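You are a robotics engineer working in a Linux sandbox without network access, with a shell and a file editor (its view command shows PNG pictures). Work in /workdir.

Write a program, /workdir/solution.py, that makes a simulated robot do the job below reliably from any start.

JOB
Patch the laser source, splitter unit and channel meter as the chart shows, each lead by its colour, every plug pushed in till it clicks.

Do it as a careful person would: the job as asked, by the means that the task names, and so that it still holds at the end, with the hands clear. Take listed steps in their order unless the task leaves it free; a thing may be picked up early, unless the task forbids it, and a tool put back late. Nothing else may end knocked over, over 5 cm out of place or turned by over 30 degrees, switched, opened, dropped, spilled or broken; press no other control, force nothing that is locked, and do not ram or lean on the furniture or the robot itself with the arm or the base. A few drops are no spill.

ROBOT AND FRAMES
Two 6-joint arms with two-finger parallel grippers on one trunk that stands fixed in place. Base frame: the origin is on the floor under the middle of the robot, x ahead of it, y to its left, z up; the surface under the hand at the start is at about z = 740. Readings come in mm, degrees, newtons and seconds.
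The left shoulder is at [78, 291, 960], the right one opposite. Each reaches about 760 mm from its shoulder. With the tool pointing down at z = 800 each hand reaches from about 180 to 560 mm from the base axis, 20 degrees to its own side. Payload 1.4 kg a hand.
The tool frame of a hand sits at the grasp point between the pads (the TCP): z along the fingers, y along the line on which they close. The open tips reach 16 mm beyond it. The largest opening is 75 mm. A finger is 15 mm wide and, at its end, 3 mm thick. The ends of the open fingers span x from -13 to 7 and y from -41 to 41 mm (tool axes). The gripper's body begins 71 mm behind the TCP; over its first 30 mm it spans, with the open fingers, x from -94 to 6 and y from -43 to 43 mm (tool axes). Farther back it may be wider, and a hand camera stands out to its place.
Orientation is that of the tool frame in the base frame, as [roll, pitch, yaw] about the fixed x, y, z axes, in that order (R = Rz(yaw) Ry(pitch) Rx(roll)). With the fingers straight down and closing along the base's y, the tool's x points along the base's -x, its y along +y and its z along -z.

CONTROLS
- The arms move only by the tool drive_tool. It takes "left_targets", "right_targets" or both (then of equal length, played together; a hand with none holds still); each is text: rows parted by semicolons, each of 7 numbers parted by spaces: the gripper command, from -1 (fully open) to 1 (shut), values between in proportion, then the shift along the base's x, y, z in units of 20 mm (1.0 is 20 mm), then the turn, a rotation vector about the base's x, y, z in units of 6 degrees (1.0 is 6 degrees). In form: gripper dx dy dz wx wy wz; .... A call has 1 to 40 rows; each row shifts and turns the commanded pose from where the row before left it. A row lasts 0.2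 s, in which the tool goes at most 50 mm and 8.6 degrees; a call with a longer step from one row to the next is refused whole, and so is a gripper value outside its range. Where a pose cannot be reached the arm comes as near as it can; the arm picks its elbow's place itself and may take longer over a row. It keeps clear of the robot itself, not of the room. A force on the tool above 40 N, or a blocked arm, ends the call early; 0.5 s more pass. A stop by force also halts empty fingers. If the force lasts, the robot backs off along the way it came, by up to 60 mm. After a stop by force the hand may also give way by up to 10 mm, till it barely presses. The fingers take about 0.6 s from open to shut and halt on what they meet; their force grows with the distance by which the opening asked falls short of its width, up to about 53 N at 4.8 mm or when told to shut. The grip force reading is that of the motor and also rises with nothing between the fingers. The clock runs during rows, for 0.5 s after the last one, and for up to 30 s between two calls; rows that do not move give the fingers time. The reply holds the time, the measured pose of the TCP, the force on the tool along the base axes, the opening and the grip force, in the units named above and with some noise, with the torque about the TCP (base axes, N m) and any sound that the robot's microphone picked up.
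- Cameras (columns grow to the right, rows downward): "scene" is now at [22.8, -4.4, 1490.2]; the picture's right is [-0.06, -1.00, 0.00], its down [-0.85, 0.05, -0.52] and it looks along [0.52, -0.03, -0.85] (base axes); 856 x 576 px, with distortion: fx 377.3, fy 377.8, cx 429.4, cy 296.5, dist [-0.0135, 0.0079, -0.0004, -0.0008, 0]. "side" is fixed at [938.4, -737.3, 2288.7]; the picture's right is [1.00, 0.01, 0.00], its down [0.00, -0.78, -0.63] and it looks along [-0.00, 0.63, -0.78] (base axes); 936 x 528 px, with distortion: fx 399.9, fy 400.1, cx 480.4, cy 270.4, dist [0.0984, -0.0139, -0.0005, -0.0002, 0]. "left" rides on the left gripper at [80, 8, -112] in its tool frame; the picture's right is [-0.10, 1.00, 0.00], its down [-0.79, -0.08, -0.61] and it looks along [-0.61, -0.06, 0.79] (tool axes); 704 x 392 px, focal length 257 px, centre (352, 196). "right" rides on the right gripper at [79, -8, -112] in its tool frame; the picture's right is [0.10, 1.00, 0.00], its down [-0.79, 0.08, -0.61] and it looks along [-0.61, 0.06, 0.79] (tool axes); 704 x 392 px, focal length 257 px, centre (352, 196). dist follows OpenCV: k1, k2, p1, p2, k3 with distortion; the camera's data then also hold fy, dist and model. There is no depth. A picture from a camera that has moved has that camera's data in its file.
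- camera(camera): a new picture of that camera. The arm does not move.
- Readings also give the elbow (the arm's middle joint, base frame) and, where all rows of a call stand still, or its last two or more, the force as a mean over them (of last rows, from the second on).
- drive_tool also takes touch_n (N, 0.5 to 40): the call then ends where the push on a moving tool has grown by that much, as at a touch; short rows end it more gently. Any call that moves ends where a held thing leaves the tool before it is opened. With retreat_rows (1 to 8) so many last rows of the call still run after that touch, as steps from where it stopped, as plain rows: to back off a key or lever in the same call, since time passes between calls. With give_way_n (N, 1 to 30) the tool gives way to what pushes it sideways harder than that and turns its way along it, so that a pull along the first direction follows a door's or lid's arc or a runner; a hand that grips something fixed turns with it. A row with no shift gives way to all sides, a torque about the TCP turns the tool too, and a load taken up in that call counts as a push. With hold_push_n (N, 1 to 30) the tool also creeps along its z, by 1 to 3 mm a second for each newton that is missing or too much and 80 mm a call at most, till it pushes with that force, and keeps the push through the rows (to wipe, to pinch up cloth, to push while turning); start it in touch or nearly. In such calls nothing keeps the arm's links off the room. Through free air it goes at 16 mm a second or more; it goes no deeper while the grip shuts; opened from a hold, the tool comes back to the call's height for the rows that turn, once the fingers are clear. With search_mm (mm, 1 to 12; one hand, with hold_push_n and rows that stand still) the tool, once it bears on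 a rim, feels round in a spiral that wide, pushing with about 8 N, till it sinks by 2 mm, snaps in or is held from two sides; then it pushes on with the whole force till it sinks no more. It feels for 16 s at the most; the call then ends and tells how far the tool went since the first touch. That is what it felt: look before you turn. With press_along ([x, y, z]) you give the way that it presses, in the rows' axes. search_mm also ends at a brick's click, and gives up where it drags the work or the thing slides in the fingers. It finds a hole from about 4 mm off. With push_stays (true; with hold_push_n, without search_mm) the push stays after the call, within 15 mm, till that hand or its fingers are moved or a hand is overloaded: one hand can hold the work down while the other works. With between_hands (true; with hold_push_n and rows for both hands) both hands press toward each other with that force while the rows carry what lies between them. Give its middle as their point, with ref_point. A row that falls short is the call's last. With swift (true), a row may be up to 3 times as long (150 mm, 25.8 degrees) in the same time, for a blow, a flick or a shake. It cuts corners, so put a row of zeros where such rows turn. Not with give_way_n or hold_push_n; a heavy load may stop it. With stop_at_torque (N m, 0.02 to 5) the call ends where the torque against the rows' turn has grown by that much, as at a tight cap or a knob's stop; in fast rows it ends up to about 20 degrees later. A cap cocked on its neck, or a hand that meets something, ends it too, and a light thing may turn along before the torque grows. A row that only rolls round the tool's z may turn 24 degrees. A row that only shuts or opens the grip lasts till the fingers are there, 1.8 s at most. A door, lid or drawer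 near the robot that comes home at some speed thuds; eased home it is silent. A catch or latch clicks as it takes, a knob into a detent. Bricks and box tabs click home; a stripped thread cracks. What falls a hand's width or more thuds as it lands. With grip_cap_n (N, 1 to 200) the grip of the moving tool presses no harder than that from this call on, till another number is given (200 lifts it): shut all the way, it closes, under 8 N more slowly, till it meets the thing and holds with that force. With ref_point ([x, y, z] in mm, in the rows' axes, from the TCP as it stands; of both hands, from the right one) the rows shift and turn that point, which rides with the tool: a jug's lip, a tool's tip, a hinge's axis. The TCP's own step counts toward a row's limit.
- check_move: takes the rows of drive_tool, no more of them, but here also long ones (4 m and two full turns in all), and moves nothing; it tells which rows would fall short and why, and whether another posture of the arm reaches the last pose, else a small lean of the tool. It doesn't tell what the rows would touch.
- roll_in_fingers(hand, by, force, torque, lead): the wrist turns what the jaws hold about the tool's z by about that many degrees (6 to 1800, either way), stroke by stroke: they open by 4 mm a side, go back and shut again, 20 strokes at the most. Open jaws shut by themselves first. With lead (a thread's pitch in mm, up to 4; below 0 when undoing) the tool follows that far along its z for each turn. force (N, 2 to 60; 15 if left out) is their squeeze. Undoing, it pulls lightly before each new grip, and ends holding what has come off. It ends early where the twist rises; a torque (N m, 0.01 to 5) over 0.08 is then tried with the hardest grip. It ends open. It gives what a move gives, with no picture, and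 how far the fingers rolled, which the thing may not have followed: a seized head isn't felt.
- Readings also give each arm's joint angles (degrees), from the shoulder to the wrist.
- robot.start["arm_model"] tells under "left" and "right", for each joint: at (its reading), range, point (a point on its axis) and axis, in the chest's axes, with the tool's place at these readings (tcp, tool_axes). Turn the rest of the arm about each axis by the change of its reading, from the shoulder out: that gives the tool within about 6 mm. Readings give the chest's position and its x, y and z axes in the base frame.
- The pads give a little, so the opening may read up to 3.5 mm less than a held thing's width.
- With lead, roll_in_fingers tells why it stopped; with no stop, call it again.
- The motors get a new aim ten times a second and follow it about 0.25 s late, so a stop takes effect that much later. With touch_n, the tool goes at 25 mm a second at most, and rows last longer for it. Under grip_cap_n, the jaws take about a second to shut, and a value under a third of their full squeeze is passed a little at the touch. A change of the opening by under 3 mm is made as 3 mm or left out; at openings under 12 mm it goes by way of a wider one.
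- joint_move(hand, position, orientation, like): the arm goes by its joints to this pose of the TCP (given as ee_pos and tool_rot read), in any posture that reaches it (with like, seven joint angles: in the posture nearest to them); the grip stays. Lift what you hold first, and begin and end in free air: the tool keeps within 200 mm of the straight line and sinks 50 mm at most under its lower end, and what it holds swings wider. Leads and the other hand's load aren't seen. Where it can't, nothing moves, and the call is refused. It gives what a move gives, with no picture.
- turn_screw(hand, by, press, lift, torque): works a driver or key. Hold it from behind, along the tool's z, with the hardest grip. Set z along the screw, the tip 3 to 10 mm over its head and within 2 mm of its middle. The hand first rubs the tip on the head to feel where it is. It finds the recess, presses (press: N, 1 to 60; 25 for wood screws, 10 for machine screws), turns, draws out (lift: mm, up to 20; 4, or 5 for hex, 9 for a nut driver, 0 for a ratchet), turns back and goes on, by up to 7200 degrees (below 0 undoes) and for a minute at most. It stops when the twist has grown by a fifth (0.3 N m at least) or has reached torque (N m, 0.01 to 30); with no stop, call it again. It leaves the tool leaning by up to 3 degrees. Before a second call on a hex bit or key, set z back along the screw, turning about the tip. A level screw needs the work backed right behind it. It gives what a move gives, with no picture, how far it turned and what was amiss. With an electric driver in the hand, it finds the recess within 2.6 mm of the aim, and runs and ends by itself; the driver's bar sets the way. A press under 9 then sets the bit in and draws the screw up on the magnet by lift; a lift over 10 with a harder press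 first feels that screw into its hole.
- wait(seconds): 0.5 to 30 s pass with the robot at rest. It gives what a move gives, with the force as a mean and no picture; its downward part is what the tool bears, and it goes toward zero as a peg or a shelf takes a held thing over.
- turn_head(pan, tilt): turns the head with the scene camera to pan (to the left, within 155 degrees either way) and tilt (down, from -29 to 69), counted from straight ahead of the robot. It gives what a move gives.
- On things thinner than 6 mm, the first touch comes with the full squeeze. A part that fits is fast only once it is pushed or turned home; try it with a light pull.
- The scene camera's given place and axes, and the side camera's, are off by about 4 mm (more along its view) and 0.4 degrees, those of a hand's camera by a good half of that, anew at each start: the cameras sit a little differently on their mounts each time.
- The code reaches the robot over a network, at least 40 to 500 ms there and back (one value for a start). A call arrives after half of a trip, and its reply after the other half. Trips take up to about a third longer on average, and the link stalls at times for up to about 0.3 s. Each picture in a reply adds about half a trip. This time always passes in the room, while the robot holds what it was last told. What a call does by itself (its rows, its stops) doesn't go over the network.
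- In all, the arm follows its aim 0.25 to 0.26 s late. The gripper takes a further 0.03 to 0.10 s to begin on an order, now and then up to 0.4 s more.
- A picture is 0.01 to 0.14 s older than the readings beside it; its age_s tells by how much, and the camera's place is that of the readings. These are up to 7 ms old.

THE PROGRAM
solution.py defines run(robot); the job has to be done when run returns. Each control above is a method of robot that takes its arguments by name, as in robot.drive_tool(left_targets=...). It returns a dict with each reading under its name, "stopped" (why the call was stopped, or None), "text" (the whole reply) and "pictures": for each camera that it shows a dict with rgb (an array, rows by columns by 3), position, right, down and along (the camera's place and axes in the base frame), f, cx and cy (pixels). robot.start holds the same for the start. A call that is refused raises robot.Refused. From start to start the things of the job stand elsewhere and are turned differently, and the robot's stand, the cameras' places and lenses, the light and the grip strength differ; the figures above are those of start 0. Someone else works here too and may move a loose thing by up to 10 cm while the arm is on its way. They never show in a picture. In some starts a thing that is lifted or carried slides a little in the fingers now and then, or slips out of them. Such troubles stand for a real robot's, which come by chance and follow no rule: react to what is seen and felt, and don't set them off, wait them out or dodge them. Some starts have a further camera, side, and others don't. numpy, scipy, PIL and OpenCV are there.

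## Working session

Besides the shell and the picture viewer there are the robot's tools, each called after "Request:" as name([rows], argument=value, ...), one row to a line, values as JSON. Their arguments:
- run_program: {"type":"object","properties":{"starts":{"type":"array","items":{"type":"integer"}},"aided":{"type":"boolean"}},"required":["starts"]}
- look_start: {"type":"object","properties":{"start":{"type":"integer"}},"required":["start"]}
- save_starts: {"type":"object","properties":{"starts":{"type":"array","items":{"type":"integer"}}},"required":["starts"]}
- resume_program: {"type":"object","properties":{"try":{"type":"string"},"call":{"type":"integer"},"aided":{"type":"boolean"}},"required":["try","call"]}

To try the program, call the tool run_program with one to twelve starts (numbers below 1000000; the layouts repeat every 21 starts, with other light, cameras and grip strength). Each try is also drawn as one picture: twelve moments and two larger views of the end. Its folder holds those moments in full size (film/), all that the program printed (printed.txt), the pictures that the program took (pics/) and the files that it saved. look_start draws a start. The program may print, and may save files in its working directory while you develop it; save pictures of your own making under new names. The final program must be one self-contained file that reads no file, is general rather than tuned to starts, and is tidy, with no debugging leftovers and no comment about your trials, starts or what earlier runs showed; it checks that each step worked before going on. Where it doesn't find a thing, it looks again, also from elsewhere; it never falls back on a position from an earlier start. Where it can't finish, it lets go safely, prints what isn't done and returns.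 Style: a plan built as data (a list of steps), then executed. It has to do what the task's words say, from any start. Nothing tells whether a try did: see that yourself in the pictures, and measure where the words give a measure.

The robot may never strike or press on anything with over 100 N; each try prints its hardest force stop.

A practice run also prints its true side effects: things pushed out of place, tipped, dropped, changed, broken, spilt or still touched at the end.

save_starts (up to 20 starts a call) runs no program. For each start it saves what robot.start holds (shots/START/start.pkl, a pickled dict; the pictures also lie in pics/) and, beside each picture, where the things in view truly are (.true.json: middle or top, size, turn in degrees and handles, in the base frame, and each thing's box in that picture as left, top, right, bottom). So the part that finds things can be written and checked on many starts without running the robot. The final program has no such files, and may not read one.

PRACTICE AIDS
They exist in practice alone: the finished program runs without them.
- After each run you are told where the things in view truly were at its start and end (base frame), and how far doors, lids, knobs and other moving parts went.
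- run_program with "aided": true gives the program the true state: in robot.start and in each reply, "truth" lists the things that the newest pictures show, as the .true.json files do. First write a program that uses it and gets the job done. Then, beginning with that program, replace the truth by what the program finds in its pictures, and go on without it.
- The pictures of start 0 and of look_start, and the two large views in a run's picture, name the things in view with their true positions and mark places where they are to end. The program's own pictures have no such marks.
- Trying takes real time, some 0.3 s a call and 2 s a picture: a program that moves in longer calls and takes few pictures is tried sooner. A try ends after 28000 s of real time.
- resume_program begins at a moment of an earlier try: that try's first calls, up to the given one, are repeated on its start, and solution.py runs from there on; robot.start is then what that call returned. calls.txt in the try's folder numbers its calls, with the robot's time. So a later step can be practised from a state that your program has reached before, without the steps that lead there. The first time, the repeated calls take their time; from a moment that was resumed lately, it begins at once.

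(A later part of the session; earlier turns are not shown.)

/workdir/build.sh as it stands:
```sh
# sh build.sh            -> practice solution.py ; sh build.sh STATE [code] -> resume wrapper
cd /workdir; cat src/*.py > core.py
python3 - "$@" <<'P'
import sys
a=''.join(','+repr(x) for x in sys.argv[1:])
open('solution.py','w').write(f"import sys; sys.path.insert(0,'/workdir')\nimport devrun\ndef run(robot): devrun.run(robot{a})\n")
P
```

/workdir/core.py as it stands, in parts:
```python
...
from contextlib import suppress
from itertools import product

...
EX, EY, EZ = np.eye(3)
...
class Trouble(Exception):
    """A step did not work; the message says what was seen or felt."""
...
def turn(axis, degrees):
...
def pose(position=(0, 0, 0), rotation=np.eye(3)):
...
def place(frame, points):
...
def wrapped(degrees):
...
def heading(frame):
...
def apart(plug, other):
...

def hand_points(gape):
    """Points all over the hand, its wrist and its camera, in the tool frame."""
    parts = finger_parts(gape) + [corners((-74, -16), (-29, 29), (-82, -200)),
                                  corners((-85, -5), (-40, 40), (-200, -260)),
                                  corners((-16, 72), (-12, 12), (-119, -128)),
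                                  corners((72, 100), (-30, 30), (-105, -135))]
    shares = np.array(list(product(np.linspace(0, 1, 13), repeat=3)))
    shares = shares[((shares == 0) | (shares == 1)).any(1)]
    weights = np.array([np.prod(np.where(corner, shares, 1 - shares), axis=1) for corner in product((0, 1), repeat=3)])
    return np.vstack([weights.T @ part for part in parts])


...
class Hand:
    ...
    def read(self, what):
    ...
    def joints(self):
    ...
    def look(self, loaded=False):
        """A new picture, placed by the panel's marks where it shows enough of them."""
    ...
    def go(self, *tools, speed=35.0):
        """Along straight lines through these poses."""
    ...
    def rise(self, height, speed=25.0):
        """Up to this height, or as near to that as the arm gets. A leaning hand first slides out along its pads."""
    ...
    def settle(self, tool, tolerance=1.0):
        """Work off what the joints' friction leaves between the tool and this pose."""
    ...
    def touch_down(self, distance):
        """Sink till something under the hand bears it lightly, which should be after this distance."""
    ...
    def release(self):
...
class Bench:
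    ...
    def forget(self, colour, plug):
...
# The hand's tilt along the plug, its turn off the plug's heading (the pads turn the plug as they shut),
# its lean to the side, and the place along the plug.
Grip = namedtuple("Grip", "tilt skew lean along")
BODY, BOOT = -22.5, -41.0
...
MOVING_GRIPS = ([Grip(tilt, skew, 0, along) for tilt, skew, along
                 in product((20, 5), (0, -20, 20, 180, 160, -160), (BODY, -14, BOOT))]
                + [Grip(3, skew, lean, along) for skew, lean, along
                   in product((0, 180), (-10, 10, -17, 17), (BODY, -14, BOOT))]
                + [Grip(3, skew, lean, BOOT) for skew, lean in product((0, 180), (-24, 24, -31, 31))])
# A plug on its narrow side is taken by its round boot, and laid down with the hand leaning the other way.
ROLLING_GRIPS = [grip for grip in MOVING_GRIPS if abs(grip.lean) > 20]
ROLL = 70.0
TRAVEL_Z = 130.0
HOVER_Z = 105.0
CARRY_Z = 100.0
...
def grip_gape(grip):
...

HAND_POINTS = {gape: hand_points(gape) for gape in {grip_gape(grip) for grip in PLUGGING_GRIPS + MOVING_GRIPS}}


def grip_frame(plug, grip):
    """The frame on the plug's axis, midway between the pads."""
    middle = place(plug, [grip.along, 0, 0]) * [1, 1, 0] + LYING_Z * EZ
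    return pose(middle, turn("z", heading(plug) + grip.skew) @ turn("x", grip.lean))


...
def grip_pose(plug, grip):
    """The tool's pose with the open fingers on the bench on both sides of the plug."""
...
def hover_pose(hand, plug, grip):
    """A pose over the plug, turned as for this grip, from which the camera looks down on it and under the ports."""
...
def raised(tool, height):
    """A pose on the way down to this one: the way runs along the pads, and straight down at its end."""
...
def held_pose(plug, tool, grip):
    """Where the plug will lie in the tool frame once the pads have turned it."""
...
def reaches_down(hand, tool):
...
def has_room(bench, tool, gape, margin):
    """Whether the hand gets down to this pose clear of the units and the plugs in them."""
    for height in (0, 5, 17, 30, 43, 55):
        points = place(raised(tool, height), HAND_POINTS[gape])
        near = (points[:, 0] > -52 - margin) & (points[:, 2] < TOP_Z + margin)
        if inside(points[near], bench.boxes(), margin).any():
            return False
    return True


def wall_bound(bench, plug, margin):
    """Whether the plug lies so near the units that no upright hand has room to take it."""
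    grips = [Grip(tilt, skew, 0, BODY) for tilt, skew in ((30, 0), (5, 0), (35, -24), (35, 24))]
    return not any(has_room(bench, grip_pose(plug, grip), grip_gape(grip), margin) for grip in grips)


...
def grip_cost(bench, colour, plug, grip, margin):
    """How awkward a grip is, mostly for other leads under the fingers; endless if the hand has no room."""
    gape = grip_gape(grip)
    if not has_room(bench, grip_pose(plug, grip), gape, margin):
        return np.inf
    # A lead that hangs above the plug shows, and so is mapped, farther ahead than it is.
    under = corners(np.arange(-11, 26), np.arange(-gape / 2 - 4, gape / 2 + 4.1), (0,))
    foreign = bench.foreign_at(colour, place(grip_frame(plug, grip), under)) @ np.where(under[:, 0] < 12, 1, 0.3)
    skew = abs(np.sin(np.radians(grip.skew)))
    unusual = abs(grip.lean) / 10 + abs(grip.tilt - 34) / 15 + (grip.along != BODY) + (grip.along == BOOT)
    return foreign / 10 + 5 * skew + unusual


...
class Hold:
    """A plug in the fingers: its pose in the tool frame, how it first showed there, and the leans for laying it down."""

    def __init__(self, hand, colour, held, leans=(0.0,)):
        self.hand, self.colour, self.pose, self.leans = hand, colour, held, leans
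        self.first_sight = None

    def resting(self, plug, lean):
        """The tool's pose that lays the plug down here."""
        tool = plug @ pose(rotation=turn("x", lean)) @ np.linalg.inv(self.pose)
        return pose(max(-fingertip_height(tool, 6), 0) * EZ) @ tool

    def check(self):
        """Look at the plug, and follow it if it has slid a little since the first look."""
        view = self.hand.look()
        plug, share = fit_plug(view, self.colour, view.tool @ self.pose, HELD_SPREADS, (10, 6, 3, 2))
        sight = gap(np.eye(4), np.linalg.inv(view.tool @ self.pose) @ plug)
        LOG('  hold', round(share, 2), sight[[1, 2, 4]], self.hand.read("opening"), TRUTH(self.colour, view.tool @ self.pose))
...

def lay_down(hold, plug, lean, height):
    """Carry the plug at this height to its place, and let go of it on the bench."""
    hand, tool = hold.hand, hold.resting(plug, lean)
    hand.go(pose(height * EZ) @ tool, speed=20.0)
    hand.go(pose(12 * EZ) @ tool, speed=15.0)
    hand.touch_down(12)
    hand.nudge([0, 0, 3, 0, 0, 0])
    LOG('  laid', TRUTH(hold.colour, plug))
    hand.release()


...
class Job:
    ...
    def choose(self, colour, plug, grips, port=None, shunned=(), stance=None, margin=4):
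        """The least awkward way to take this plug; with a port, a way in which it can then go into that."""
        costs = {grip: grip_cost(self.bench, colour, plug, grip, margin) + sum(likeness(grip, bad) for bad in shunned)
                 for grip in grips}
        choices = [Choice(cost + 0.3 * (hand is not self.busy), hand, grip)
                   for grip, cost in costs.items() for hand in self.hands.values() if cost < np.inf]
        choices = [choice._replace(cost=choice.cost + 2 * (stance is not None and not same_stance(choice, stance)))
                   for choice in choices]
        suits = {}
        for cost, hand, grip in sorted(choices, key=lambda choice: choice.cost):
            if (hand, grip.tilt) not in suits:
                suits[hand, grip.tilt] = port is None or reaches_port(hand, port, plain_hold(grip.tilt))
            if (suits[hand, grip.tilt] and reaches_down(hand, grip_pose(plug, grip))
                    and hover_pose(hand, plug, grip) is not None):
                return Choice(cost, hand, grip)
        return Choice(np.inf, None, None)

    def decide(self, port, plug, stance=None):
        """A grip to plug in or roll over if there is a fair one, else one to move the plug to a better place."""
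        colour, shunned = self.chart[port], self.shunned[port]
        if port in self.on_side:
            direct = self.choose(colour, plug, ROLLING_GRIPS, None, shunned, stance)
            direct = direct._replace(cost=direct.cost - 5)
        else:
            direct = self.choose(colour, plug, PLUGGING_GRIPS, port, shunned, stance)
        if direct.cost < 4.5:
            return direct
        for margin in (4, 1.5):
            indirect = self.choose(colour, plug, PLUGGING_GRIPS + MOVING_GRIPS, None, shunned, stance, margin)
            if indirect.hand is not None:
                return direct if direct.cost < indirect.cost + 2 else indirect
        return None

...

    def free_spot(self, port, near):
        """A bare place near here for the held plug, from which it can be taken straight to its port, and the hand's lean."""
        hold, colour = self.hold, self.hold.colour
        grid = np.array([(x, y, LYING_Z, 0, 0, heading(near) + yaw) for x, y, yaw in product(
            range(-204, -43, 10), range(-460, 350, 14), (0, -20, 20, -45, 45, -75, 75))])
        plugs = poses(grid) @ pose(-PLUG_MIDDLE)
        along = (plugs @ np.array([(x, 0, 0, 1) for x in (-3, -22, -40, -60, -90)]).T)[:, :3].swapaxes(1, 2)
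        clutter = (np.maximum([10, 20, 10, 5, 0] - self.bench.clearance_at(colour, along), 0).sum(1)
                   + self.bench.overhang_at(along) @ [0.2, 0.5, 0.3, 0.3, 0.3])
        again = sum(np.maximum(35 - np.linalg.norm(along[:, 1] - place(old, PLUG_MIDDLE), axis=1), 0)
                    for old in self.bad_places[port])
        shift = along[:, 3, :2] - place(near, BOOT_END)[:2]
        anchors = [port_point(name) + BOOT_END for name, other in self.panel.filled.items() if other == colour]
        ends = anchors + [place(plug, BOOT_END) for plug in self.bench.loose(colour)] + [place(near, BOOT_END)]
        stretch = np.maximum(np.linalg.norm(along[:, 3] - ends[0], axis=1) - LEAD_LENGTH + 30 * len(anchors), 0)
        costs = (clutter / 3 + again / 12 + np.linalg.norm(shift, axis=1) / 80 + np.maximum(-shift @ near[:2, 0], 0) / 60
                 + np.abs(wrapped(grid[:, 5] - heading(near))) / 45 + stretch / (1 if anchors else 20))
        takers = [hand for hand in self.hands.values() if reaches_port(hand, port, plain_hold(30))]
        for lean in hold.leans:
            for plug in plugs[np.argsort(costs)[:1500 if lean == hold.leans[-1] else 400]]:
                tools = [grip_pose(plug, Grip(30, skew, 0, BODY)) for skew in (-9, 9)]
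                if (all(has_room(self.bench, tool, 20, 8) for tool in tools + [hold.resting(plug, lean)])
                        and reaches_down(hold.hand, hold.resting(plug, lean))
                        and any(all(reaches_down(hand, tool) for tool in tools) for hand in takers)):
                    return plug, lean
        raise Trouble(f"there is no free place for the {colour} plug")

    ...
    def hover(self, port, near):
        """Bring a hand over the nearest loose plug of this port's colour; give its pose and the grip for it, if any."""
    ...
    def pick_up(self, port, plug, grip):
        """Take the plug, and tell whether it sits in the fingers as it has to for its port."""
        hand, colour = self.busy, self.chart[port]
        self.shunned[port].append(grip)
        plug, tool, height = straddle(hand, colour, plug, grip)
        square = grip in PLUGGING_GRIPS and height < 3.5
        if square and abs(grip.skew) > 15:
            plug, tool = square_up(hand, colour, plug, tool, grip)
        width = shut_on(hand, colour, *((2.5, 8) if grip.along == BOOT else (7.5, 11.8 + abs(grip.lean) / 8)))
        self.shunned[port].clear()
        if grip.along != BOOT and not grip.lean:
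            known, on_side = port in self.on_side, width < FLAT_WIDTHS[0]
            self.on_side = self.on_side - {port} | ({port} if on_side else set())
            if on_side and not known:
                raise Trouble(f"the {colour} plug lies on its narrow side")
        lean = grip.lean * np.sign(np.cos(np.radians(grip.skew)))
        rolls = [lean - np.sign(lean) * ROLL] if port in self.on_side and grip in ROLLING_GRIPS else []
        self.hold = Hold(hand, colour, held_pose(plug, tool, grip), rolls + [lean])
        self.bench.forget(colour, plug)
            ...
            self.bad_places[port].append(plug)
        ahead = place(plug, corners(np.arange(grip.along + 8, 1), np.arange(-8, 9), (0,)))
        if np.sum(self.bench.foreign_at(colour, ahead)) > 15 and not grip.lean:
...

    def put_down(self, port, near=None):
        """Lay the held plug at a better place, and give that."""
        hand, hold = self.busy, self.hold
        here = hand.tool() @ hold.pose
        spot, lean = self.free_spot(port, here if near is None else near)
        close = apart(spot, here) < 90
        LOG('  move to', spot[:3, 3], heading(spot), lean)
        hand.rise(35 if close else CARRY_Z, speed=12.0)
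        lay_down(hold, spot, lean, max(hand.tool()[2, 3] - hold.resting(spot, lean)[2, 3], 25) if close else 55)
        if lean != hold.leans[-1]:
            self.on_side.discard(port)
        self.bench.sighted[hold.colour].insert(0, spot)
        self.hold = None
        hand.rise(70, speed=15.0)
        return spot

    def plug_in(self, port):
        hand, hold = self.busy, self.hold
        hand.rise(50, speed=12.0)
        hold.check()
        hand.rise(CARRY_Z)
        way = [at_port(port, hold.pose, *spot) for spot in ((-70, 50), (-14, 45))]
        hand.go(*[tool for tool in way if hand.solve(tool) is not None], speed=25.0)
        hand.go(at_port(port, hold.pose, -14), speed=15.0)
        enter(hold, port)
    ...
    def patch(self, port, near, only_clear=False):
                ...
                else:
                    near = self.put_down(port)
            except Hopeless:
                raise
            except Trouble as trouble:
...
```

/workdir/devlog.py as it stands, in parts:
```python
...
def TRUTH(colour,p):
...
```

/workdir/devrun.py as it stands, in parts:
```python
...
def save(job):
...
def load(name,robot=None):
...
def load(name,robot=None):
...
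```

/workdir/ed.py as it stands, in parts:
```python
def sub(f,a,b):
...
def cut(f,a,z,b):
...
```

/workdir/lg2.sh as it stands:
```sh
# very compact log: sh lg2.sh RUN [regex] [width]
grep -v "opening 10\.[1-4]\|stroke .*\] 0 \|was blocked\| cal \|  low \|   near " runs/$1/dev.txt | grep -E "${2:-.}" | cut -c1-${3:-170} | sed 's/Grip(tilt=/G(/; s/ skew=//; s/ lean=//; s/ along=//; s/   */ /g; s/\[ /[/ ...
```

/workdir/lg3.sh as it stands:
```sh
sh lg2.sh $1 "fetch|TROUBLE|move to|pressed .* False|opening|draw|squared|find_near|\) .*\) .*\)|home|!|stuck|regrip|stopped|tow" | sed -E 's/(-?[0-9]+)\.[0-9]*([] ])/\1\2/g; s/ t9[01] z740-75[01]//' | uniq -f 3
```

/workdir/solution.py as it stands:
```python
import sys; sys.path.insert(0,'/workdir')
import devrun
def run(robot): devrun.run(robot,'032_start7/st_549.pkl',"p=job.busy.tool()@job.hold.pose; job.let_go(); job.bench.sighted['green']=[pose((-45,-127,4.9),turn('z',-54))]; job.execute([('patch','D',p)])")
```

```bash
cd /workdir && cp -r src src_bak2 && cat > /tmp/e1.py <<'E'
from ed import *
sub('e_grip','''# its lean to the side, and the place along the plug.
Grip = namedtuple("Grip", "tilt skew lean along")''','''# its lean to the side, the place along the plug, and how far the hand then rolls the plug over.
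Grip = namedtuple("Grip", "tilt skew lean along roll", defaults=[0])''')
sub('e_grip','''ROLLING_GRIPS = [grip for grip in MOVING_GRIPS if abs(grip.lean) > 20]
ROLL = 70.0
''','''ROLLING_GRIPS = [Grip(3, skew, side * lean, BOOT, -side * 66)
                 for skew, side, lean in product((0, 180), (-1, 1), (17, 24, 31))]
''')
cut('e_grip','HAND_POINTS = {gape','def grip_frame','''def rolled(grip):
    return grip._replace(lean=grip.lean + grip.roll, roll=0)


''')
sub('e_grip','place(raised(tool, height), HAND_POINTS[gape])','place(raised(tool, height), hand_points(gape))')
sub('c_hand','def hand_points(gape):','@lru_cache(maxsize=None)\ndef hand_points(gape):')
sub('a_geometry','from itertools import product','from functools import lru_cache\nfrom itertools import product')
sub('e_grip','''def wall_bound(''','''def grip_has_room(bench, plug, grip, margin):
    return all(has_room(bench, grip_pose(plug, stage), grip_gape(stage), margin) for stage in {grip, rolled(grip)})


def grip_in_reach(hand, plug, grip):
    return all(reaches_down(hand, grip_pose(plug, stage)) for stage in {grip, rolled(grip)})


def wall_bound(''')
sub('e_grip','any(has_room(bench, grip_pose(plug, grip), grip_gape(grip), margin) for grip in grips)','any(grip_has_room(bench, plug, grip, margin) for grip in grips)')
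sub('e_grip','    if not has_room(bench, grip_pose(plug, grip), gape, margin):','    if not grip_has_room(bench, plug, grip, margin):')
sub('g_job','''            if (suits[hand, grip.tilt] and reaches_down(hand, grip_pose(plug, grip))
                    and hover_pose(hand, plug, grip) is not None):''','''            if suits[hand, grip.tilt] and grip_in_reach(hand, plug, grip) and hover_pose(hand, plug, grip) is not None:''')
sub('g_job','direct = direct._replace(cost=direct.cost - 5)','direct = direct._replace(cost=direct.cost - 6)')
sub('f_work','''    """A plug in the fingers: its pose in the tool frame, how it first showed there, and the leans for laying it down."""

    def __init__(self, hand, colour, held, leans=(0.0,)):
        self.hand, self.colour, self.pose, self.leans = hand, colour, held, leans
        self.first_sight = None

    def resting(self, plug, lean):
        """The tool's pose that lays the plug down here."""
        tool = plug @ pose(rotation=turn("x", lean)) @ np.linalg.inv(self.pose)''','''    """A plug in the fingers: its pose in the tool frame, how it first showed there, and the lean for laying it down."""

    def __init__(self, hand, colour, held, lean=0.0):
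        self.hand, self.colour, self.pose, self.lean = hand, colour, held, lean
        self.first_sight = None

    def resting(self, plug):
        """The tool's pose that lays the plug down here."""
        tool = plug @ pose(rotation=turn("x", self.lean)) @ np.linalg.inv(self.pose)''')
sub('f_work','def lay_down(hold, plug, lean, height):','def lay_down(hold, plug, height):')
sub('f_work','hand, tool = hold.hand, hold.resting(plug, lean)','hand, tool = hold.hand, hold.resting(plug)')
cut('g_job','        for lean in hold.leans:','        raise Trouble(f"there is no free','''        for plug in plugs[np.argsort(costs)[:1500]]:
            tools = [grip_pose(plug, Grip(30, skew, 0, BODY)) for skew in (-9, 9)]
            if (all(has_room(self.bench, tool, 20, 8) for tool in tools + [hold.resting(plug)])
                    and reaches_down(hold.hand, hold.resting(plug))
                    and any(all(reaches_down(hand, tool) for tool in tools) for hand in takers)
                    and (port not in self.on_side or self.can_roll(plug))):
                return plug
''')
sub('g_job','''    def free_spot(self, port, near):
        """A bare place near here for the held plug, from which it can be taken straight to its port, and the hand's lean."""''','''    def can_roll(self, plug):
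        """Whether a hand can roll a plug over that lies here, or a little askew of that."""
        plugs = [plug @ pose(rotation=turn("z", skew)) for skew in (-7, 7)]
        return any(all(grip_has_room(self.bench, plug, grip, 8) and grip_in_reach(hand, plug, grip) for plug in plugs)
                   for grip in ROLLING_GRIPS if grip.skew == 0 for hand in self.hands.values())

    def free_spot(self, port, near):
        """A bare place near here for the held plug, from which it can be taken straight to its port."""''')
cut('g_job','        lean = grip.lean * np.sign','        ahead = place(plug, corners','''        lean = rolled(grip).lean * np.sign(np.cos(np.radians(grip.skew)))
        self.hold = Hold(hand, colour, held_pose(plug, tool, grip), lean)
        self.bench.forget(colour, plug)
        if not grip.roll:
            self.bad_places[port].append(plug)
''')
cut('g_job','    def put_down(self, port, near=None):','    def plug_in(','''    def put_down(self, port, near=None):
        """Lay the held plug at a better place, and give that."""
        hand = self.busy
        here = hand.tool() @ self.hold.pose
        spot = self.free_spot(port, here if near is None else near)
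        close = apart(spot, here) < 90
        LOG('  move to', spot[:3, 3], heading(spot), self.hold.lean)
        hand.rise(35 if close else CARRY_Z, speed=12.0)
        return self.leave_at(spot, max(hand.tool()[2, 3] - self.hold.resting(spot)[2, 3], 25) if close else 55)

    def roll_over(self, port, plug):
        """Lay the held plug down again where it lay, now on a broad side."""
        self.busy.rise(32, speed=12.0)
        self.on_side.discard(port)
        return self.leave_at(plug, 18)

    def leave_at(self, spot, height):
        lay_down(self.hold, spot, height)
        self.bench.sighted[self.hold.colour].insert(0, spot)
        self.hold = None
        self.busy.rise(70, speed=15.0)
        return spot

''')
sub('g_job','''                else:
                    near = self.put_down(port)
            except Hopeless:''','''                else:
                    near = self.roll_over(port, near) if grip.roll else self.put_down(port)
            except Hopeless:''')
E
cat ed.py; python3 /tmp/e1.py && sh build.sh && grep -n "leans\|ROLL\b\|HAND_POINTS" src/*.py; sh lg3.sh 036_start7 | head -60
```

```text
def sub(f,a,b):
    f='/workdir/src/'+f+'.py'; s=open(f).read(); assert s.count(a)==1,(f,a,s.count(a)); open(f,'w').write(s.replace(a,b))
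def cut(f,a,z,b):
    "replace from a up to (not including) z"
    f='/workdir/src/'+f+'.py'; s=open(f).read(); assert s.count(a)==1,(f,a,s.count(a)); i=s.index(a); j=s.index(z,i+len(a)) if z else len(s); open(f,'w').write(s[:i]+b+s[j:])
[554 p 1 727] fetch green D [-45 -126 4] -53 right G(35,0,0,-22.5) 0 T(444 -29 746 y-143)
[570 p 4 745] opening 9.0
[570 p 4 745] TROUBLE D the green plug lies on its narrow side
[575 p 5 752] fetch green D [-44 -126 4] -53 right G(3,0,24,-41.0) 1 T(444 -29 746 y-143)
[588 p 7 765] opening 5.0
[588 p 7 765] move to [-38 -119 4] -33 24.0
[598 p 8 780] fetch green D [-36 -124 4] -40 right G(3,0,24,-41.0) 1 T(448 -32 746 y162)
[610 p 10 791] TROUBLE D the fingers do not come down beside the green plug
[614 p 11 798] fetch green D [-36 -125 4] -41 right G(35,-12,0,-22.5) 1 T(448 -32 746 y162)
[623 p 13 808] opening 9.0
[623 p 13 808] move to [-33 -250 4] -52 0.0
[634 p 14 824] fetch green D [-34 -251 4] -58 right G(3,0,24,-41.0) 1 T(456 -153 746 y32 t89 z740-752)
[647 p 16 838] opening 4.8
[647 p 16 838] move to [-34 -265 4] -58 24.0
[657 p 17 852] fetch green D [-32 -264 4] -62 right G(3,0,24,-41.0) 1 T(460 -165 746 y90)
[672 p 19 867] opening 4.8
[672 p 19 867] move to [-35 -280 4] -63 24.0
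[682 p 20 881] fetch green D [-36 -277 4] -68 right G(3,0,24,-41.0) 1 T(459 -177 746 y88)
[694 p 22 894] opening 4.9
[694 p 22 894] move to [-37 -280 4] -68 24.0
[705 p 23 909] fetch green D [-37 -278 4] -70 right G(3,0,24,-41.0) 1 T(459 -177 746 y87)
[719 p 25 923] opening 4.7
[719 p 25 923] move to [-37 -280 4] -69 24.0
[726 p 25 934] home 5 missing ['1', '4', 'B', 'C', 'D'] cpu 14.26
```

```bash
cd /workdir && cat > /tmp/e2.py <<'E'
from ed import *
sub('g_job','''                 + np.abs(wrapped(grid[:, 5] - heading(near))) / 45 + stretch / (1 if anchors else 20))''','''                 + np.abs(wrapped(grid[:, 5] - heading(near))) / 45 + stretch / (1 if anchors else 20)
                 + np.maximum(grid[:, 0] + 75, 0) / 40)''')
E
python3 /tmp/e2.py; sh build.sh 032_start7/st_549.pkl "p=job.busy.tool()@job.hold.pose; job.let_go(); job.bench.sighted['green']=[pose((-45,-127,4.9),turn('z',-54))]; job.execute([('patch','D',p)])"; cat solution.py
```

```text
import sys; sys.path.insert(0,'/workdir')
import devrun
def run(robot): devrun.run(robot,'032_start7/st_549.pkl',"p=job.busy.tool()@job.hold.pose; job.let_go(); job.bench.sighted['green']=[pose((-45,-127,4.9),turn('z',-54))]; job.execute([('patch','D',p)])")
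```

Request:
resume_program(try="032_start7", call=549, aided=true)

```text
start 7: the program ran to its end; ended at 946 s after 184 calls; force stops 1, the hardest at 48 N; side effects: none; picture: runs/037_start7/film.png
truly, at the start (base frame, mm): red test lead middle [283.0, 41.0, 742.0]; red test plug middle [286.0, 269.0, 745.0], turned -1.0 degrees; red test plug middle [280.0, -188.0, 745.0], turned 179.0 degrees; yellow test lead middle [404.0, 95.0, 743.0]; yellow test plug middle [456.0, 316.0, 745.0], turned -11.0 degrees; yellow test plug middle [348.0, -126.0, 745.0], turned 169.0 degrees; blue test lead middle [352.0, 144.0, 743.0]; blue test plug middle [311.0, 368.0, 745.0], turned 11.0 degrees; blue test plug middle [395.0, -79.0, 745.0], turned -172.0 degrees; green test lead middle [434.0, 133.0, 742.0]; green test plug middle [389.0, 357.0, 745.0], turned 11.0 degrees; green test plug middle [476.0, -91.0, 745.0], turned -171.0 degrees; orange test lead middle [496.0, -67.0, 742.0]; orange test plug middle [511.0, 161.0, 745.0], turned -4.0 degrees; orange test plug middle [481.0, -295.0, 745.0], turned 176.0 degrees; splice deck middle [360.0, -690.0, 746.0], turned -93.0 degrees
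truly, at the end (base frame, mm): red test lead middle [283.0, 41.0, 742.0]; red test plug middle [286.0, 269.0, 745.0], turned -1.0 degrees; red test plug middle [280.0, -188.0, 745.0], turned 179.0 degrees; yellow test lead middle [408.0, 130.0, 762.0]; yellow test plug middle [488.0, 235.0, 782.0], turned -90.0 degrees; yellow test plug middle [488.0, 151.0, 782.0], turned -90.0 degrees; blue test lead middle [360.0, 143.0, 744.0]; blue test plug middle [311.0, 366.0, 745.0], turned 12.0 degrees; blue test plug middle [396.0, -82.0, 745.0], turned -160.0 degrees; green test lead middle [396.0, -9.0, 752.0]; green test plug middle [488.0, 37.0, 782.0], turned -90.0 degrees; green test plug middle [424.0, -198.0, 746.0], turned -63.0 degrees; orange test lead middle [376.0, -26.0, 761.0]; orange test plug middle [488.0, 75.0, 782.0], turned 90.0 degrees; orange test plug middle [488.0, -71.0, 782.0], turned -90.0 degrees
port D: the green plug lies on its narrow side
port D: the right arm stopped: stopped in row 7 (right hand): the force on the tool passed its limit at 48 N (the readings are from after the stop); the commanded pose is now the measured one
port D: the green plug lies on its narrow side
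port D: the green plug lies on its narrow side
```

```bash
cd /workdir && sh lg2.sh 037_start7 . 200
```

```text
[554 p 1 727] fetch green D [-45.15 -126.55 4.37] -53 right G(35,0,0,-22.5, roll=0) 0.1 T(444 -29 746 y-143 t90 z740-751)
[561 p 3 735] touch share 0.65 miss [-4.5 -0.24 0.6] [-42. -131.45 3.44] True T(444 -29 746 y-143 t90 z740-751)
[568 p 4 742] touch share 0.97 miss [-0.77 1.43 2.07] [-41.6 -131.01 3.16] True T(444 -29 746 y-143 t90 z740-751)
[569 p 4 744] opening 9.0
[569 p 4 744] TROUBLE D the green plug lies on its narrow side
[574 p 5 751] fetch green D [-43.61 -125.37 4.48] -52 right G(35,0,0,-22.5, roll=0) 0.1 T(445 -28 746 y-142 t90 z740-751)
[582 p 7 760] touch share 0.82 miss [-2.71 1.11 0.58] [-40.34 -129.51 3.74] True T(445 -28 746 y-142 t90 z740-751)
[583 p 7 762] opening 9.0
[583 p 7 762] move to [-82.98 -250.23 4.9] -52.25 0.0
[589 p 7 771] laid T(404 -149 746 y-126 t90 z740-751)
[594 p 8 778] fetch green D [-84.68 -247.34 4.32] -53 right G(3,0,-17,-41.0, roll=66) -0.2 T(405 -150 748 y38 t83 z739-757)
[603 p 10 787] touch share 0.82 miss [-1.74 0.09 0.61] [-84.63 -249.08 3.24] False T(405 -151 748 y37 t84 z739-756)
[604 p 10 789] opening 5.1
[606 p 10 792] TROUBLE D the right arm stopped: stopped in row 7 (right hand): the force on the tool passed its limit at 48 N (the readings are from after the stop); the commanded pose is now the m
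[606 p 10 792] move to [-83.84 -250.86 4.9] -55.64 49.0
[611 p 10 799] laid T(420 -153 748 y-68 t96 z739-758)
[616 p 11 807] fetch green D [-64.78 -249.81 4.12] -60 right G(35,0,0,-22.5, roll=0) 0.1 T(426 -151 748 y31 t83 z739-757)
[624 p 13 815] touch share 0.62 miss [-3.65 1.53 0.58] [-61.72 -255.87 2.48] True T(426 -151 748 y31 t83 z739-757)
[631 p 14 822] touch share 0.96 miss [-0.25 2.71 0.6] [-61.85 -255.29 2.11] True T(426 -151 748 y31 t83 z739-757)
[632 p 14 824] opening 9.0
[632 p 14 824] TROUBLE D the green plug lies on its narrow side
[637 p 15 831] fetch green D [-64.4 -249.42 4.11] -59 right G(35,0,0,-22.5, roll=0) 0.1 T(427 -150 748 y31 t83 z739-757)
[645 p 17 840] touch share 0.68 miss [-2.05 -0.14 0.48] [-61.69 -253.63 3.03] True T(427 -150 748 y31 t83 z739-757)
[646 p 17 842] opening 9.0
[646 p 17 842] move to [-84.68 -279.4 4.9] -58.81 0.0
[651 p 17 848] laid T(414 -173 748 y17 t84 z740-757)
[656 p 18 854] fetch green D [-77.18 -271.03 4.18] -63 right G(3,0,-17,-41.0, roll=66) -0.2 T(416 -172 747 y27 t84 z739-756)
[669 p 20 868] touch share 0.72 miss [-3.76 1.43 0.9] [-77.33 -273.95 2.53] True T(416 -172 747 y27 t84 z739-756)
[677 p 21 875] touch share 0.9 miss [-1. 0.37 1.89] [-77.41 -274.58 2.69] True T(416 -172 746 y26 t89 z740-752)
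[678 p 21 877] opening 5.1
[683 p 21 885] laid T(428 -170 747 y-68 t93 z739-754)
[688 p 22 893] fetch green D [-56.93 -266.23 4.2] -60 right G(35,0,0,-22.5, roll=0) 0.1 T(435 -167 747 y31 t84 z739-756)
[696 p 24 902] touch share 0.64 miss [-5.49 0.77 0.31] [-53.35 -271.69 2.34] True T(435 -167 747 y31 t84 z739-756)
[704 p 25 909] touch share 0.98 miss [0.02 1.01 0.39] [-53.03 -271.49 2.13] True T(435 -167 747 y31 t84 z739-756)
[705 p 25 912] opening 9.1
[705 p 25 912] TROUBLE D the green plug lies on its narrow side
[710 p 26 918] fetch green D [-56.3 -265.71 4.15] -59 right G(35,0,0,-22.5, roll=0) 0.1 T(435 -167 747 y31 t84 z739-756)
[718 p 28 927] touch share 0.82 miss [-4.14 1.21 0.37] [-51.77 -271.17 2.4] True T(435 -167 747 y31 t84 z739-756)
[725 p 29 934] touch share 0.83 miss [-1.2 1.16 0.46] [-51.09 -272.41 1.93] True T(435 -167 747 y31 t84 z739-756)
[726 p 29 936] opening 9.1
[726 p 29 936] move to [-74.42 -307.24 4.9] -57.83 0.0
[731 p 29 942] laid T(422 -199 747 y12 t86 z740-755)
[733 p 29 946] home 5 missing ['1', '4', 'B', 'C', 'D'] cpu 7.31
```

```bash
cd /workdir && python3 off.py 037_start7 8,10,11,18,21,22 3 0.9; ls runs/037_start7/film | head -20; sed -n 600,612p runs/037_start7/calls.txt | cut -c1-250
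```

```text
00_718s.png
01_756s.png
02_756s.png
03_797s.png
04_797s.png
05_839s.png
06_839s.png
07_884s.png
08_884s.png
09_931s.png
10_931s.png
11_946s.png
600 784.7 s drive_tool
601 785.6 s drive_tool
602 786.7 s drive_tool
603 786.9 s camera
604 788.8 s drive_tool
605 790.1 s drive_tool
606 792.2 s drive_tool
607 793.6 s drive_tool
608 795.8 s drive_tool
609 796.7 s drive_tool
610 798.2 s drive_tool
611 799.1 s drive_tool
612 800.8 s drive_tool
```

View /workdir/v/a.png

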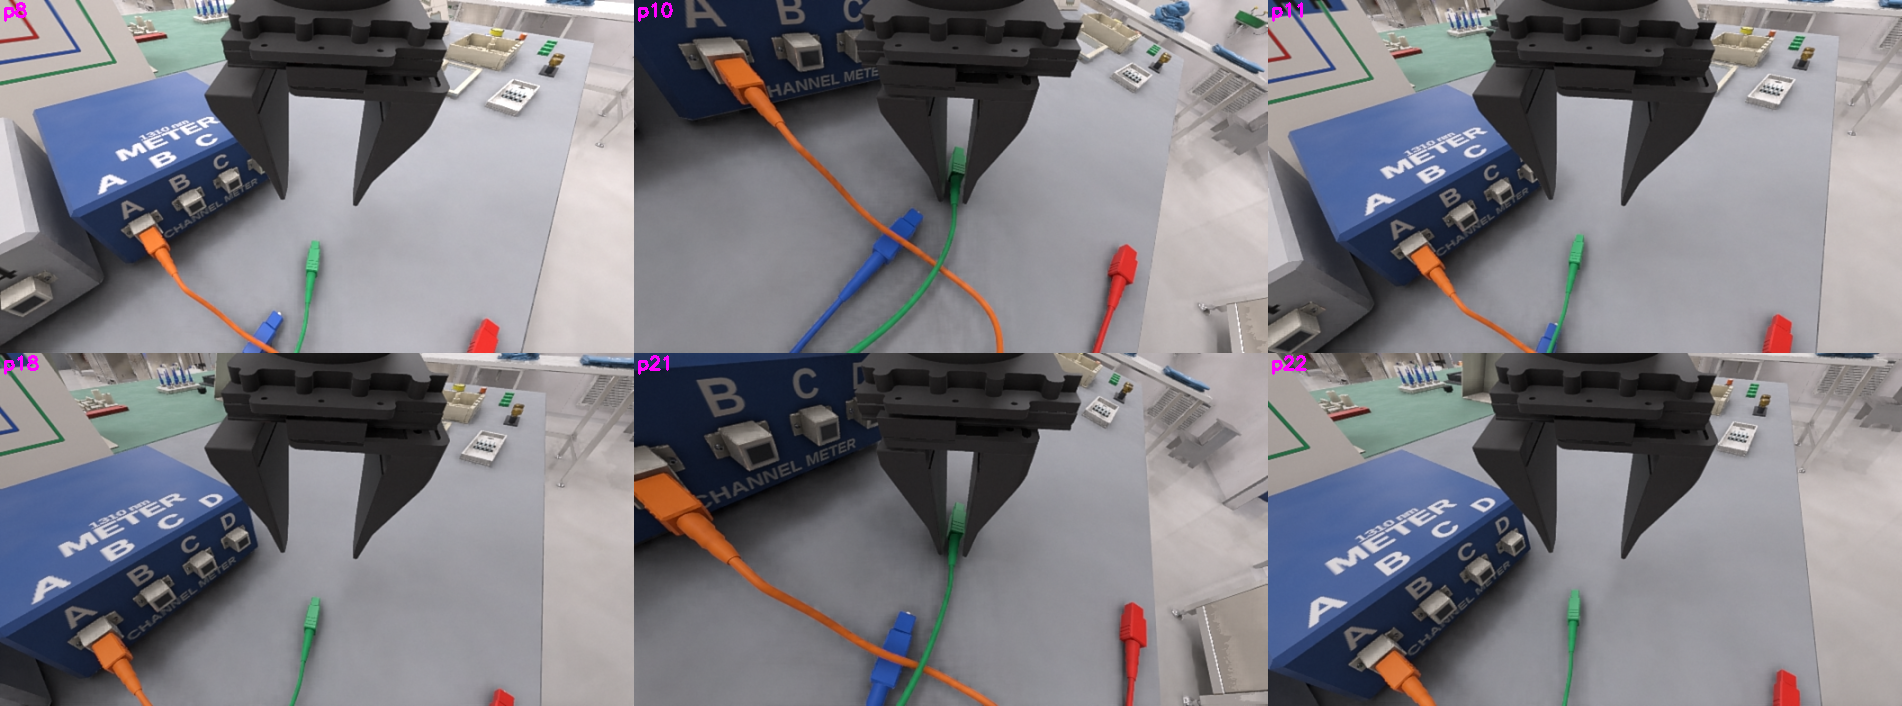

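```bash
cd /workdir && python3 -c "
from PIL import Image
ims=[Image.open(f'runs/037_start7/film/{n}.png') for n in ('03_797s','04_797s','07_884s','08_884s')]
print([i.size for i in ims])
w=max(i.size[0] for i in ims);h=max(i.size[1] for i in ims)
o=Image.new('RGB',(2*w,2*h))
for k,i in enumerate(ims): o.paste(i,(k%2*w,k//2*h))
o.thumbnail((1800,1200)); o.save('v/a.png')"
```

```text
[(640, 400), (640, 400), (640, 400), (640, 400)]
```

View /workdir/v/a.png

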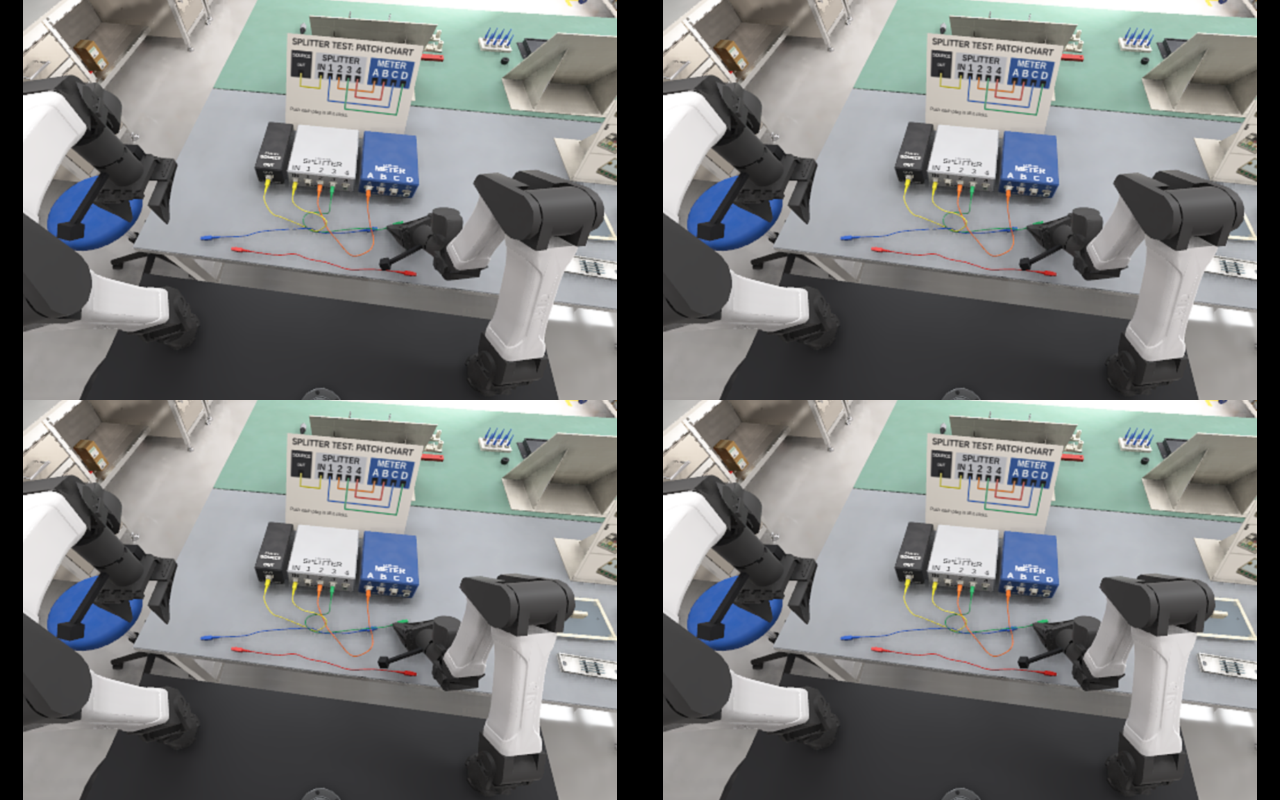

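```bash
cd /workdir && python3 - <<'E'
import pickle
V=pickle.load(open('runs/037_start7/views.pkl','rb'))
t=V[20]['truth']; t=t.get('things') if isinstance(t,dict) else t
for x in t:
    if 'green' in x['name']: print(x)
E
ls runs/037_start7/*.pkl; cat > t_j.py <<'E'
from off import *
import devrun
core.LOG=core.TRUTH=lambda *a:None
job=devrun.load('runs/037_start7/st_651.pkl') if os.path.exists('runs/037_start7/st_651.pkl') else None
E
ls runs/037_start7 | head -30; grep -n "" runs/037_start7/dev.txt | sed -n 1,5p
```

```text
{'name': 'green test lead', 'centre': [397.0, 10.0, 752.0], 'corners': [[414.0, 101.0, 742.0], [379.0, 94.0, 745.0], [403.0, -146.0, 747.0], [403.0, -146.0, 747.0]], 'top_z': 782.0}
{'name': 'green test plug', 'centre': [488.0, 37.0, 782.0], 'size': [11.0, 10.0, 57.0], 'yaw': -90.0, 'tilt': 90, 'foot_top_z': [777.0, 787.0]}
{'name': 'green test plug', 'centre': [416.0, -172.0, 746.0], 'size': [11.0, 10.0, 57.0], 'yaw': -64.0, 'tilt': 89, 'foot_top_z': [740.0, 752.0]}
runs/037_start7/st_551.pkl
runs/037_start7/st_571.pkl
runs/037_start7/st_583.pkl
runs/037_start7/st_591.pkl
runs/037_start7/st_606.pkl
runs/037_start7/st_613.pkl
runs/037_start7/st_634.pkl
runs/037_start7/st_646.pkl
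runs/037_start7/st_653.pkl
runs/037_start7/st_685.pkl
runs/037_start7/st_707.pkl
runs/037_start7/st_726.pkl
runs/037_start7/views.pkl
calls.txt
core_used.py
dev.txt
film
film.png
pics
printed.txt
solution.py
st_551.pkl
st_571.pkl
st_583.pkl
st_591.pkl
st_606.pkl
st_613.pkl
st_634.pkl
st_646.pkl
st_653.pkl
st_685.pkl
st_707.pkl
st_726.pkl
views.pkl
1:[ 554 p  1   727]  fetch green D [ -45.15 -126.55    4.37] -53 right Grip(tilt=35, skew=0, lean=0, along=-22.5, roll=0) 0.1 T(444 -29 746 y-143 t90 z740-751)
2:[ 557 p  2   731]   low 0.93 [ -44.23 -127.91    3.71]
3:[ 561 p  3   735]   touch share 0.65 miss [-4.5  -0.24  0.6 ] [ -42.   -131.45    3.44] True T(444 -29 746 y-143 t90 z740-751)
4:[ 568 p  4   742]   touch share 0.97 miss [-0.77  1.43  2.07] [ -41.6  -131.01    3.16] True T(444 -29 746 y-143 t90 z740-751)
5:[ 569 p  4   744]   opening 9.0
```

```bash
cd /workdir && cat > ex/roll1.py <<'E'
def note(tag,plug):
    hand=job.busy; v=hand.look(); 
    for nm,t in (('read',hand.tool()),('aim',hand.calibration.tool(hand.aim))):
        rel=np.linalg.inv(plug)@t; LOG(tag,nm,'tcp',rel[:3,3],'lean',np.degrees(np.arctan2(rel[2,1],rel[1,1])),'yaw',np.degrees(np.arctan2(-rel[0,1],rel[1,1])))
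    LOG('    joints',hand.joints(),'F',hand.read('ft_force'),v.placed,hand.read('opening'),TRUTH('green',plug))
near=job.bench.sighted['green'][0]
plug,grip=job.hover('D',near)
job.pick_up('D',plug,grip); hand=job.busy; hold=job.hold
note('shut',plug)
hand.rise(32,speed=12.0); note('lift',plug)
tool=hold.resting(plug)
hand.go(pose(18*EZ)@tool,speed=20.0); note('rolled',plug)
hand.settle(pose(12*EZ)@tool); note('settled',plug)
hand.touch_down(12); note('down',plug)
hand.release(); note('released',plug)
hand.rise(70,speed=15.0); note('up',plug)
E
sh build.sh 037_start7/st_653.pkl "exec(open('/workdir/ex/roll1.py').read(),dict(globals(),job=job))"
```

```text
(no output)
```

Request:
resume_program(try="037_start7", call=653, aided=true)

```text
start 7: the program ran to its end; ended at 884 s after 31 calls; force stops 1, the hardest at 48 N; side effects: none; picture: runs/038_start7/film.png
truly, at the start (base frame, mm): red test lead middle [283.0, 41.0, 742.0]; red test plug middle [286.0, 269.0, 745.0], turned -1.0 degrees; red test plug middle [280.0, -188.0, 745.0], turned 179.0 degrees; yellow test lead middle [404.0, 95.0, 743.0]; yellow test plug middle [456.0, 316.0, 745.0], turned -11.0 degrees; yellow test plug middle [348.0, -126.0, 745.0], turned 169.0 degrees; blue test lead middle [352.0, 144.0, 743.0]; blue test plug middle [311.0, 368.0, 745.0], turned 11.0 degrees; blue test plug middle [395.0, -79.0, 745.0], turned -172.0 degrees; green test lead middle [434.0, 133.0, 742.0]; green test plug middle [389.0, 357.0, 745.0], turned 11.0 degrees; green test plug middle [476.0, -91.0, 745.0], turned -171.0 degrees; orange test lead middle [496.0, -67.0, 742.0]; orange test plug middle [511.0, 161.0, 745.0], turned -4.0 degrees; orange test plug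 middle [481.0, -295.0, 745.0], turned 176.0 degrees; splice deck middle [360.0, -690.0, 746.0], turned -93.0 degrees
truly, at the end (base frame, mm): red test lead middle [283.0, 41.0, 742.0]; red test plug middle [286.0, 269.0, 745.0], turned -1.0 degrees; red test plug middle [280.0, -188.0, 745.0], turned 179.0 degrees; yellow test lead middle [407.0, 130.0, 762.0]; yellow test plug middle [488.0, 235.0, 782.0], turned -90.0 degrees; yellow test plug middle [488.0, 151.0, 782.0], turned -90.0 degrees; blue test lead middle [359.0, 143.0, 744.0]; blue test plug middle [311.0, 366.0, 745.0], turned 12.0 degrees; blue test plug middle [396.0, -81.0, 745.0], turned -163.0 degrees; green test lead middle [398.0, 10.0, 754.0]; green test plug middle [488.0, 37.0, 782.0], turned -90.0 degrees; green test plug middle [422.0, -170.0, 748.0], turned -65.0 degrees; orange test lead middle [376.0, -25.0, 763.0]; orange test plug middle [488.0, 75.0, 782.0], turned 90.0 degrees; orange test plug middle [488.0, -71.0, 782.0], turned -90.0 degrees
```

```bash
cd /workdir && cut -c1-220 runs/038_start7/dev.txt; ls runs/038_start7/pics
```

```text
[ 656 p  1   855]  fetch green D [ -77.66 -271.02    4.14] -62 right Grip(tilt=3, skew=0, lean=-17, along=-41.0, roll=66) -0.2 T(415 -172 747 y28 t84 z739-756)
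[ 659 p  2   858]   low 0.7 [ -77.18 -273.77    4.03]
[ 666 p  3   865]   touch share 0.93 miss [0.23 0.29 2.49] [ -77.96 -273.41    3.5 ] True T(415 -172 746 y27 t88 z740-753)
[ 667 p  3   867]   opening 4.8
[ 668 p  4   867] shut read tcp [-40.54   4.28  18.07] lean -19.88 yaw 3.22
[ 668 p  4   867] shut aim tcp [-43.32  -1.85  23.3 ] lean -21.34 yaw 3.06
[ 668 p  4   867]     joints [17.71 56.22 74.78 67.85 95.98 76.28] F [-1.1, -0.2, 1.1] True 4.8 T(415 -173 746 y-52 t89 z740-752)
[ 670 p  5   869] lift read tcp [-39.87   6.93  23.19] lean -19.95 yaw 3.3
[ 670 p  5   869] lift aim tcp [-43.17   2.14  34.02] lean -21.32 yaw 3.07
[ 670 p  5   869]     joints [17.72 56.24 73.37 69.32 96.03 76.21] F [-1.2, -0.4, 0.7] True 4.8 T(417 -172 751 y-51 t89 z745-758)
[ 672 p  6   872] rolled read tcp [-37.44  -6.31  25.66] lean 50.52 yaw 0.41
[ 672 p  6   872] rolled aim tcp [-42.17 -12.32  31.88] lean 49.15 yaw 0.0
[ 672 p  6   872]     joints [ 11.44  40.66 153.34 -65.32  82.61  76.98] F [1.1, 0.0, 2.2] True 4.8 T(422 -174 760 y-67 t93 z752-768)
[ 677 p  7   877] settled read tcp [-43.99 -13.57  24.95] lean 48.98 yaw -0.2
[ 677 p  7   877] settled aim tcp [-49.65 -18.9   34.61] lean 47.75 yaw -0.32
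[ 677 p  7   877]     joints [ 11.5   39.18 154.22 -62.77  81.32  77.  ] F [-0.4, 0.1, -1.2] True 4.9 T(412 -171 758 y-65 t92 z750-765)
[ 680 p  8   880] down read tcp [-44.41 -13.24  13.23] lean 49.88 yaw -0.16
[ 680 p  8   880] down aim tcp [-49.98 -19.23  16.98] lean 47.78 yaw -0.33
[ 680 p  8   880]     joints [ 11.41  44.33 153.42 -68.    81.12  77.14] F [-2.6, 0.3, 3.3] True 4.9 T(413 -170 746 y-65 t92 z739-754)
[ 682 p  9   882] released read tcp [-43.92  -8.58  16.45] lean 51.24 yaw -0.08
[ 682 p  9   882] released aim tcp [-49.91 -19.1   17.13] lean 47.81 yaw -0.34
[ 682 p  9   882]     joints [ 11.37  44.64 153.08 -69.25  80.8   77.31] F [-2.4, -1.6, 5.2] True 15.7 T(419 -171 750 y-56 t81 z738-762)
[ 684 p 10   884] up read tcp [-40.75 -67.49  61.57] lean 49.42 yaw 0.15
[ 684 p 10   884] up aim tcp [-44.85 -74.46  71.65] lean 47.72 yaw -0.04
[ 684 p 10   884]     joints [  5.93  25.98 167.93 -63.09  77.04  73.46] F [0.8, 0.5, -3.2] True 15.9 T(422 -170 748 y25 t82 z739-758)
[ 684 p 10   884] home 5 missing ['1', '4', 'B', 'C', 'D'] cpu 1.55
712_right.json
712_right.png
715_right.json
715_right.png
722_right.json
722_right.png
724_right.json
724_right.png
726_right.json
726_right.png
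728_right.json
728_right.png
733_right.json
733_right.png
736_right.json
736_right.png
738_right.json
738_right.png
741_right.json
741_right.png
```

```bash
cd /workdir && python3 off.py 038_start7 3,4,5,6,7,8,9,10 4 3.2 290,110,430,270
```

```text
(no output)
```

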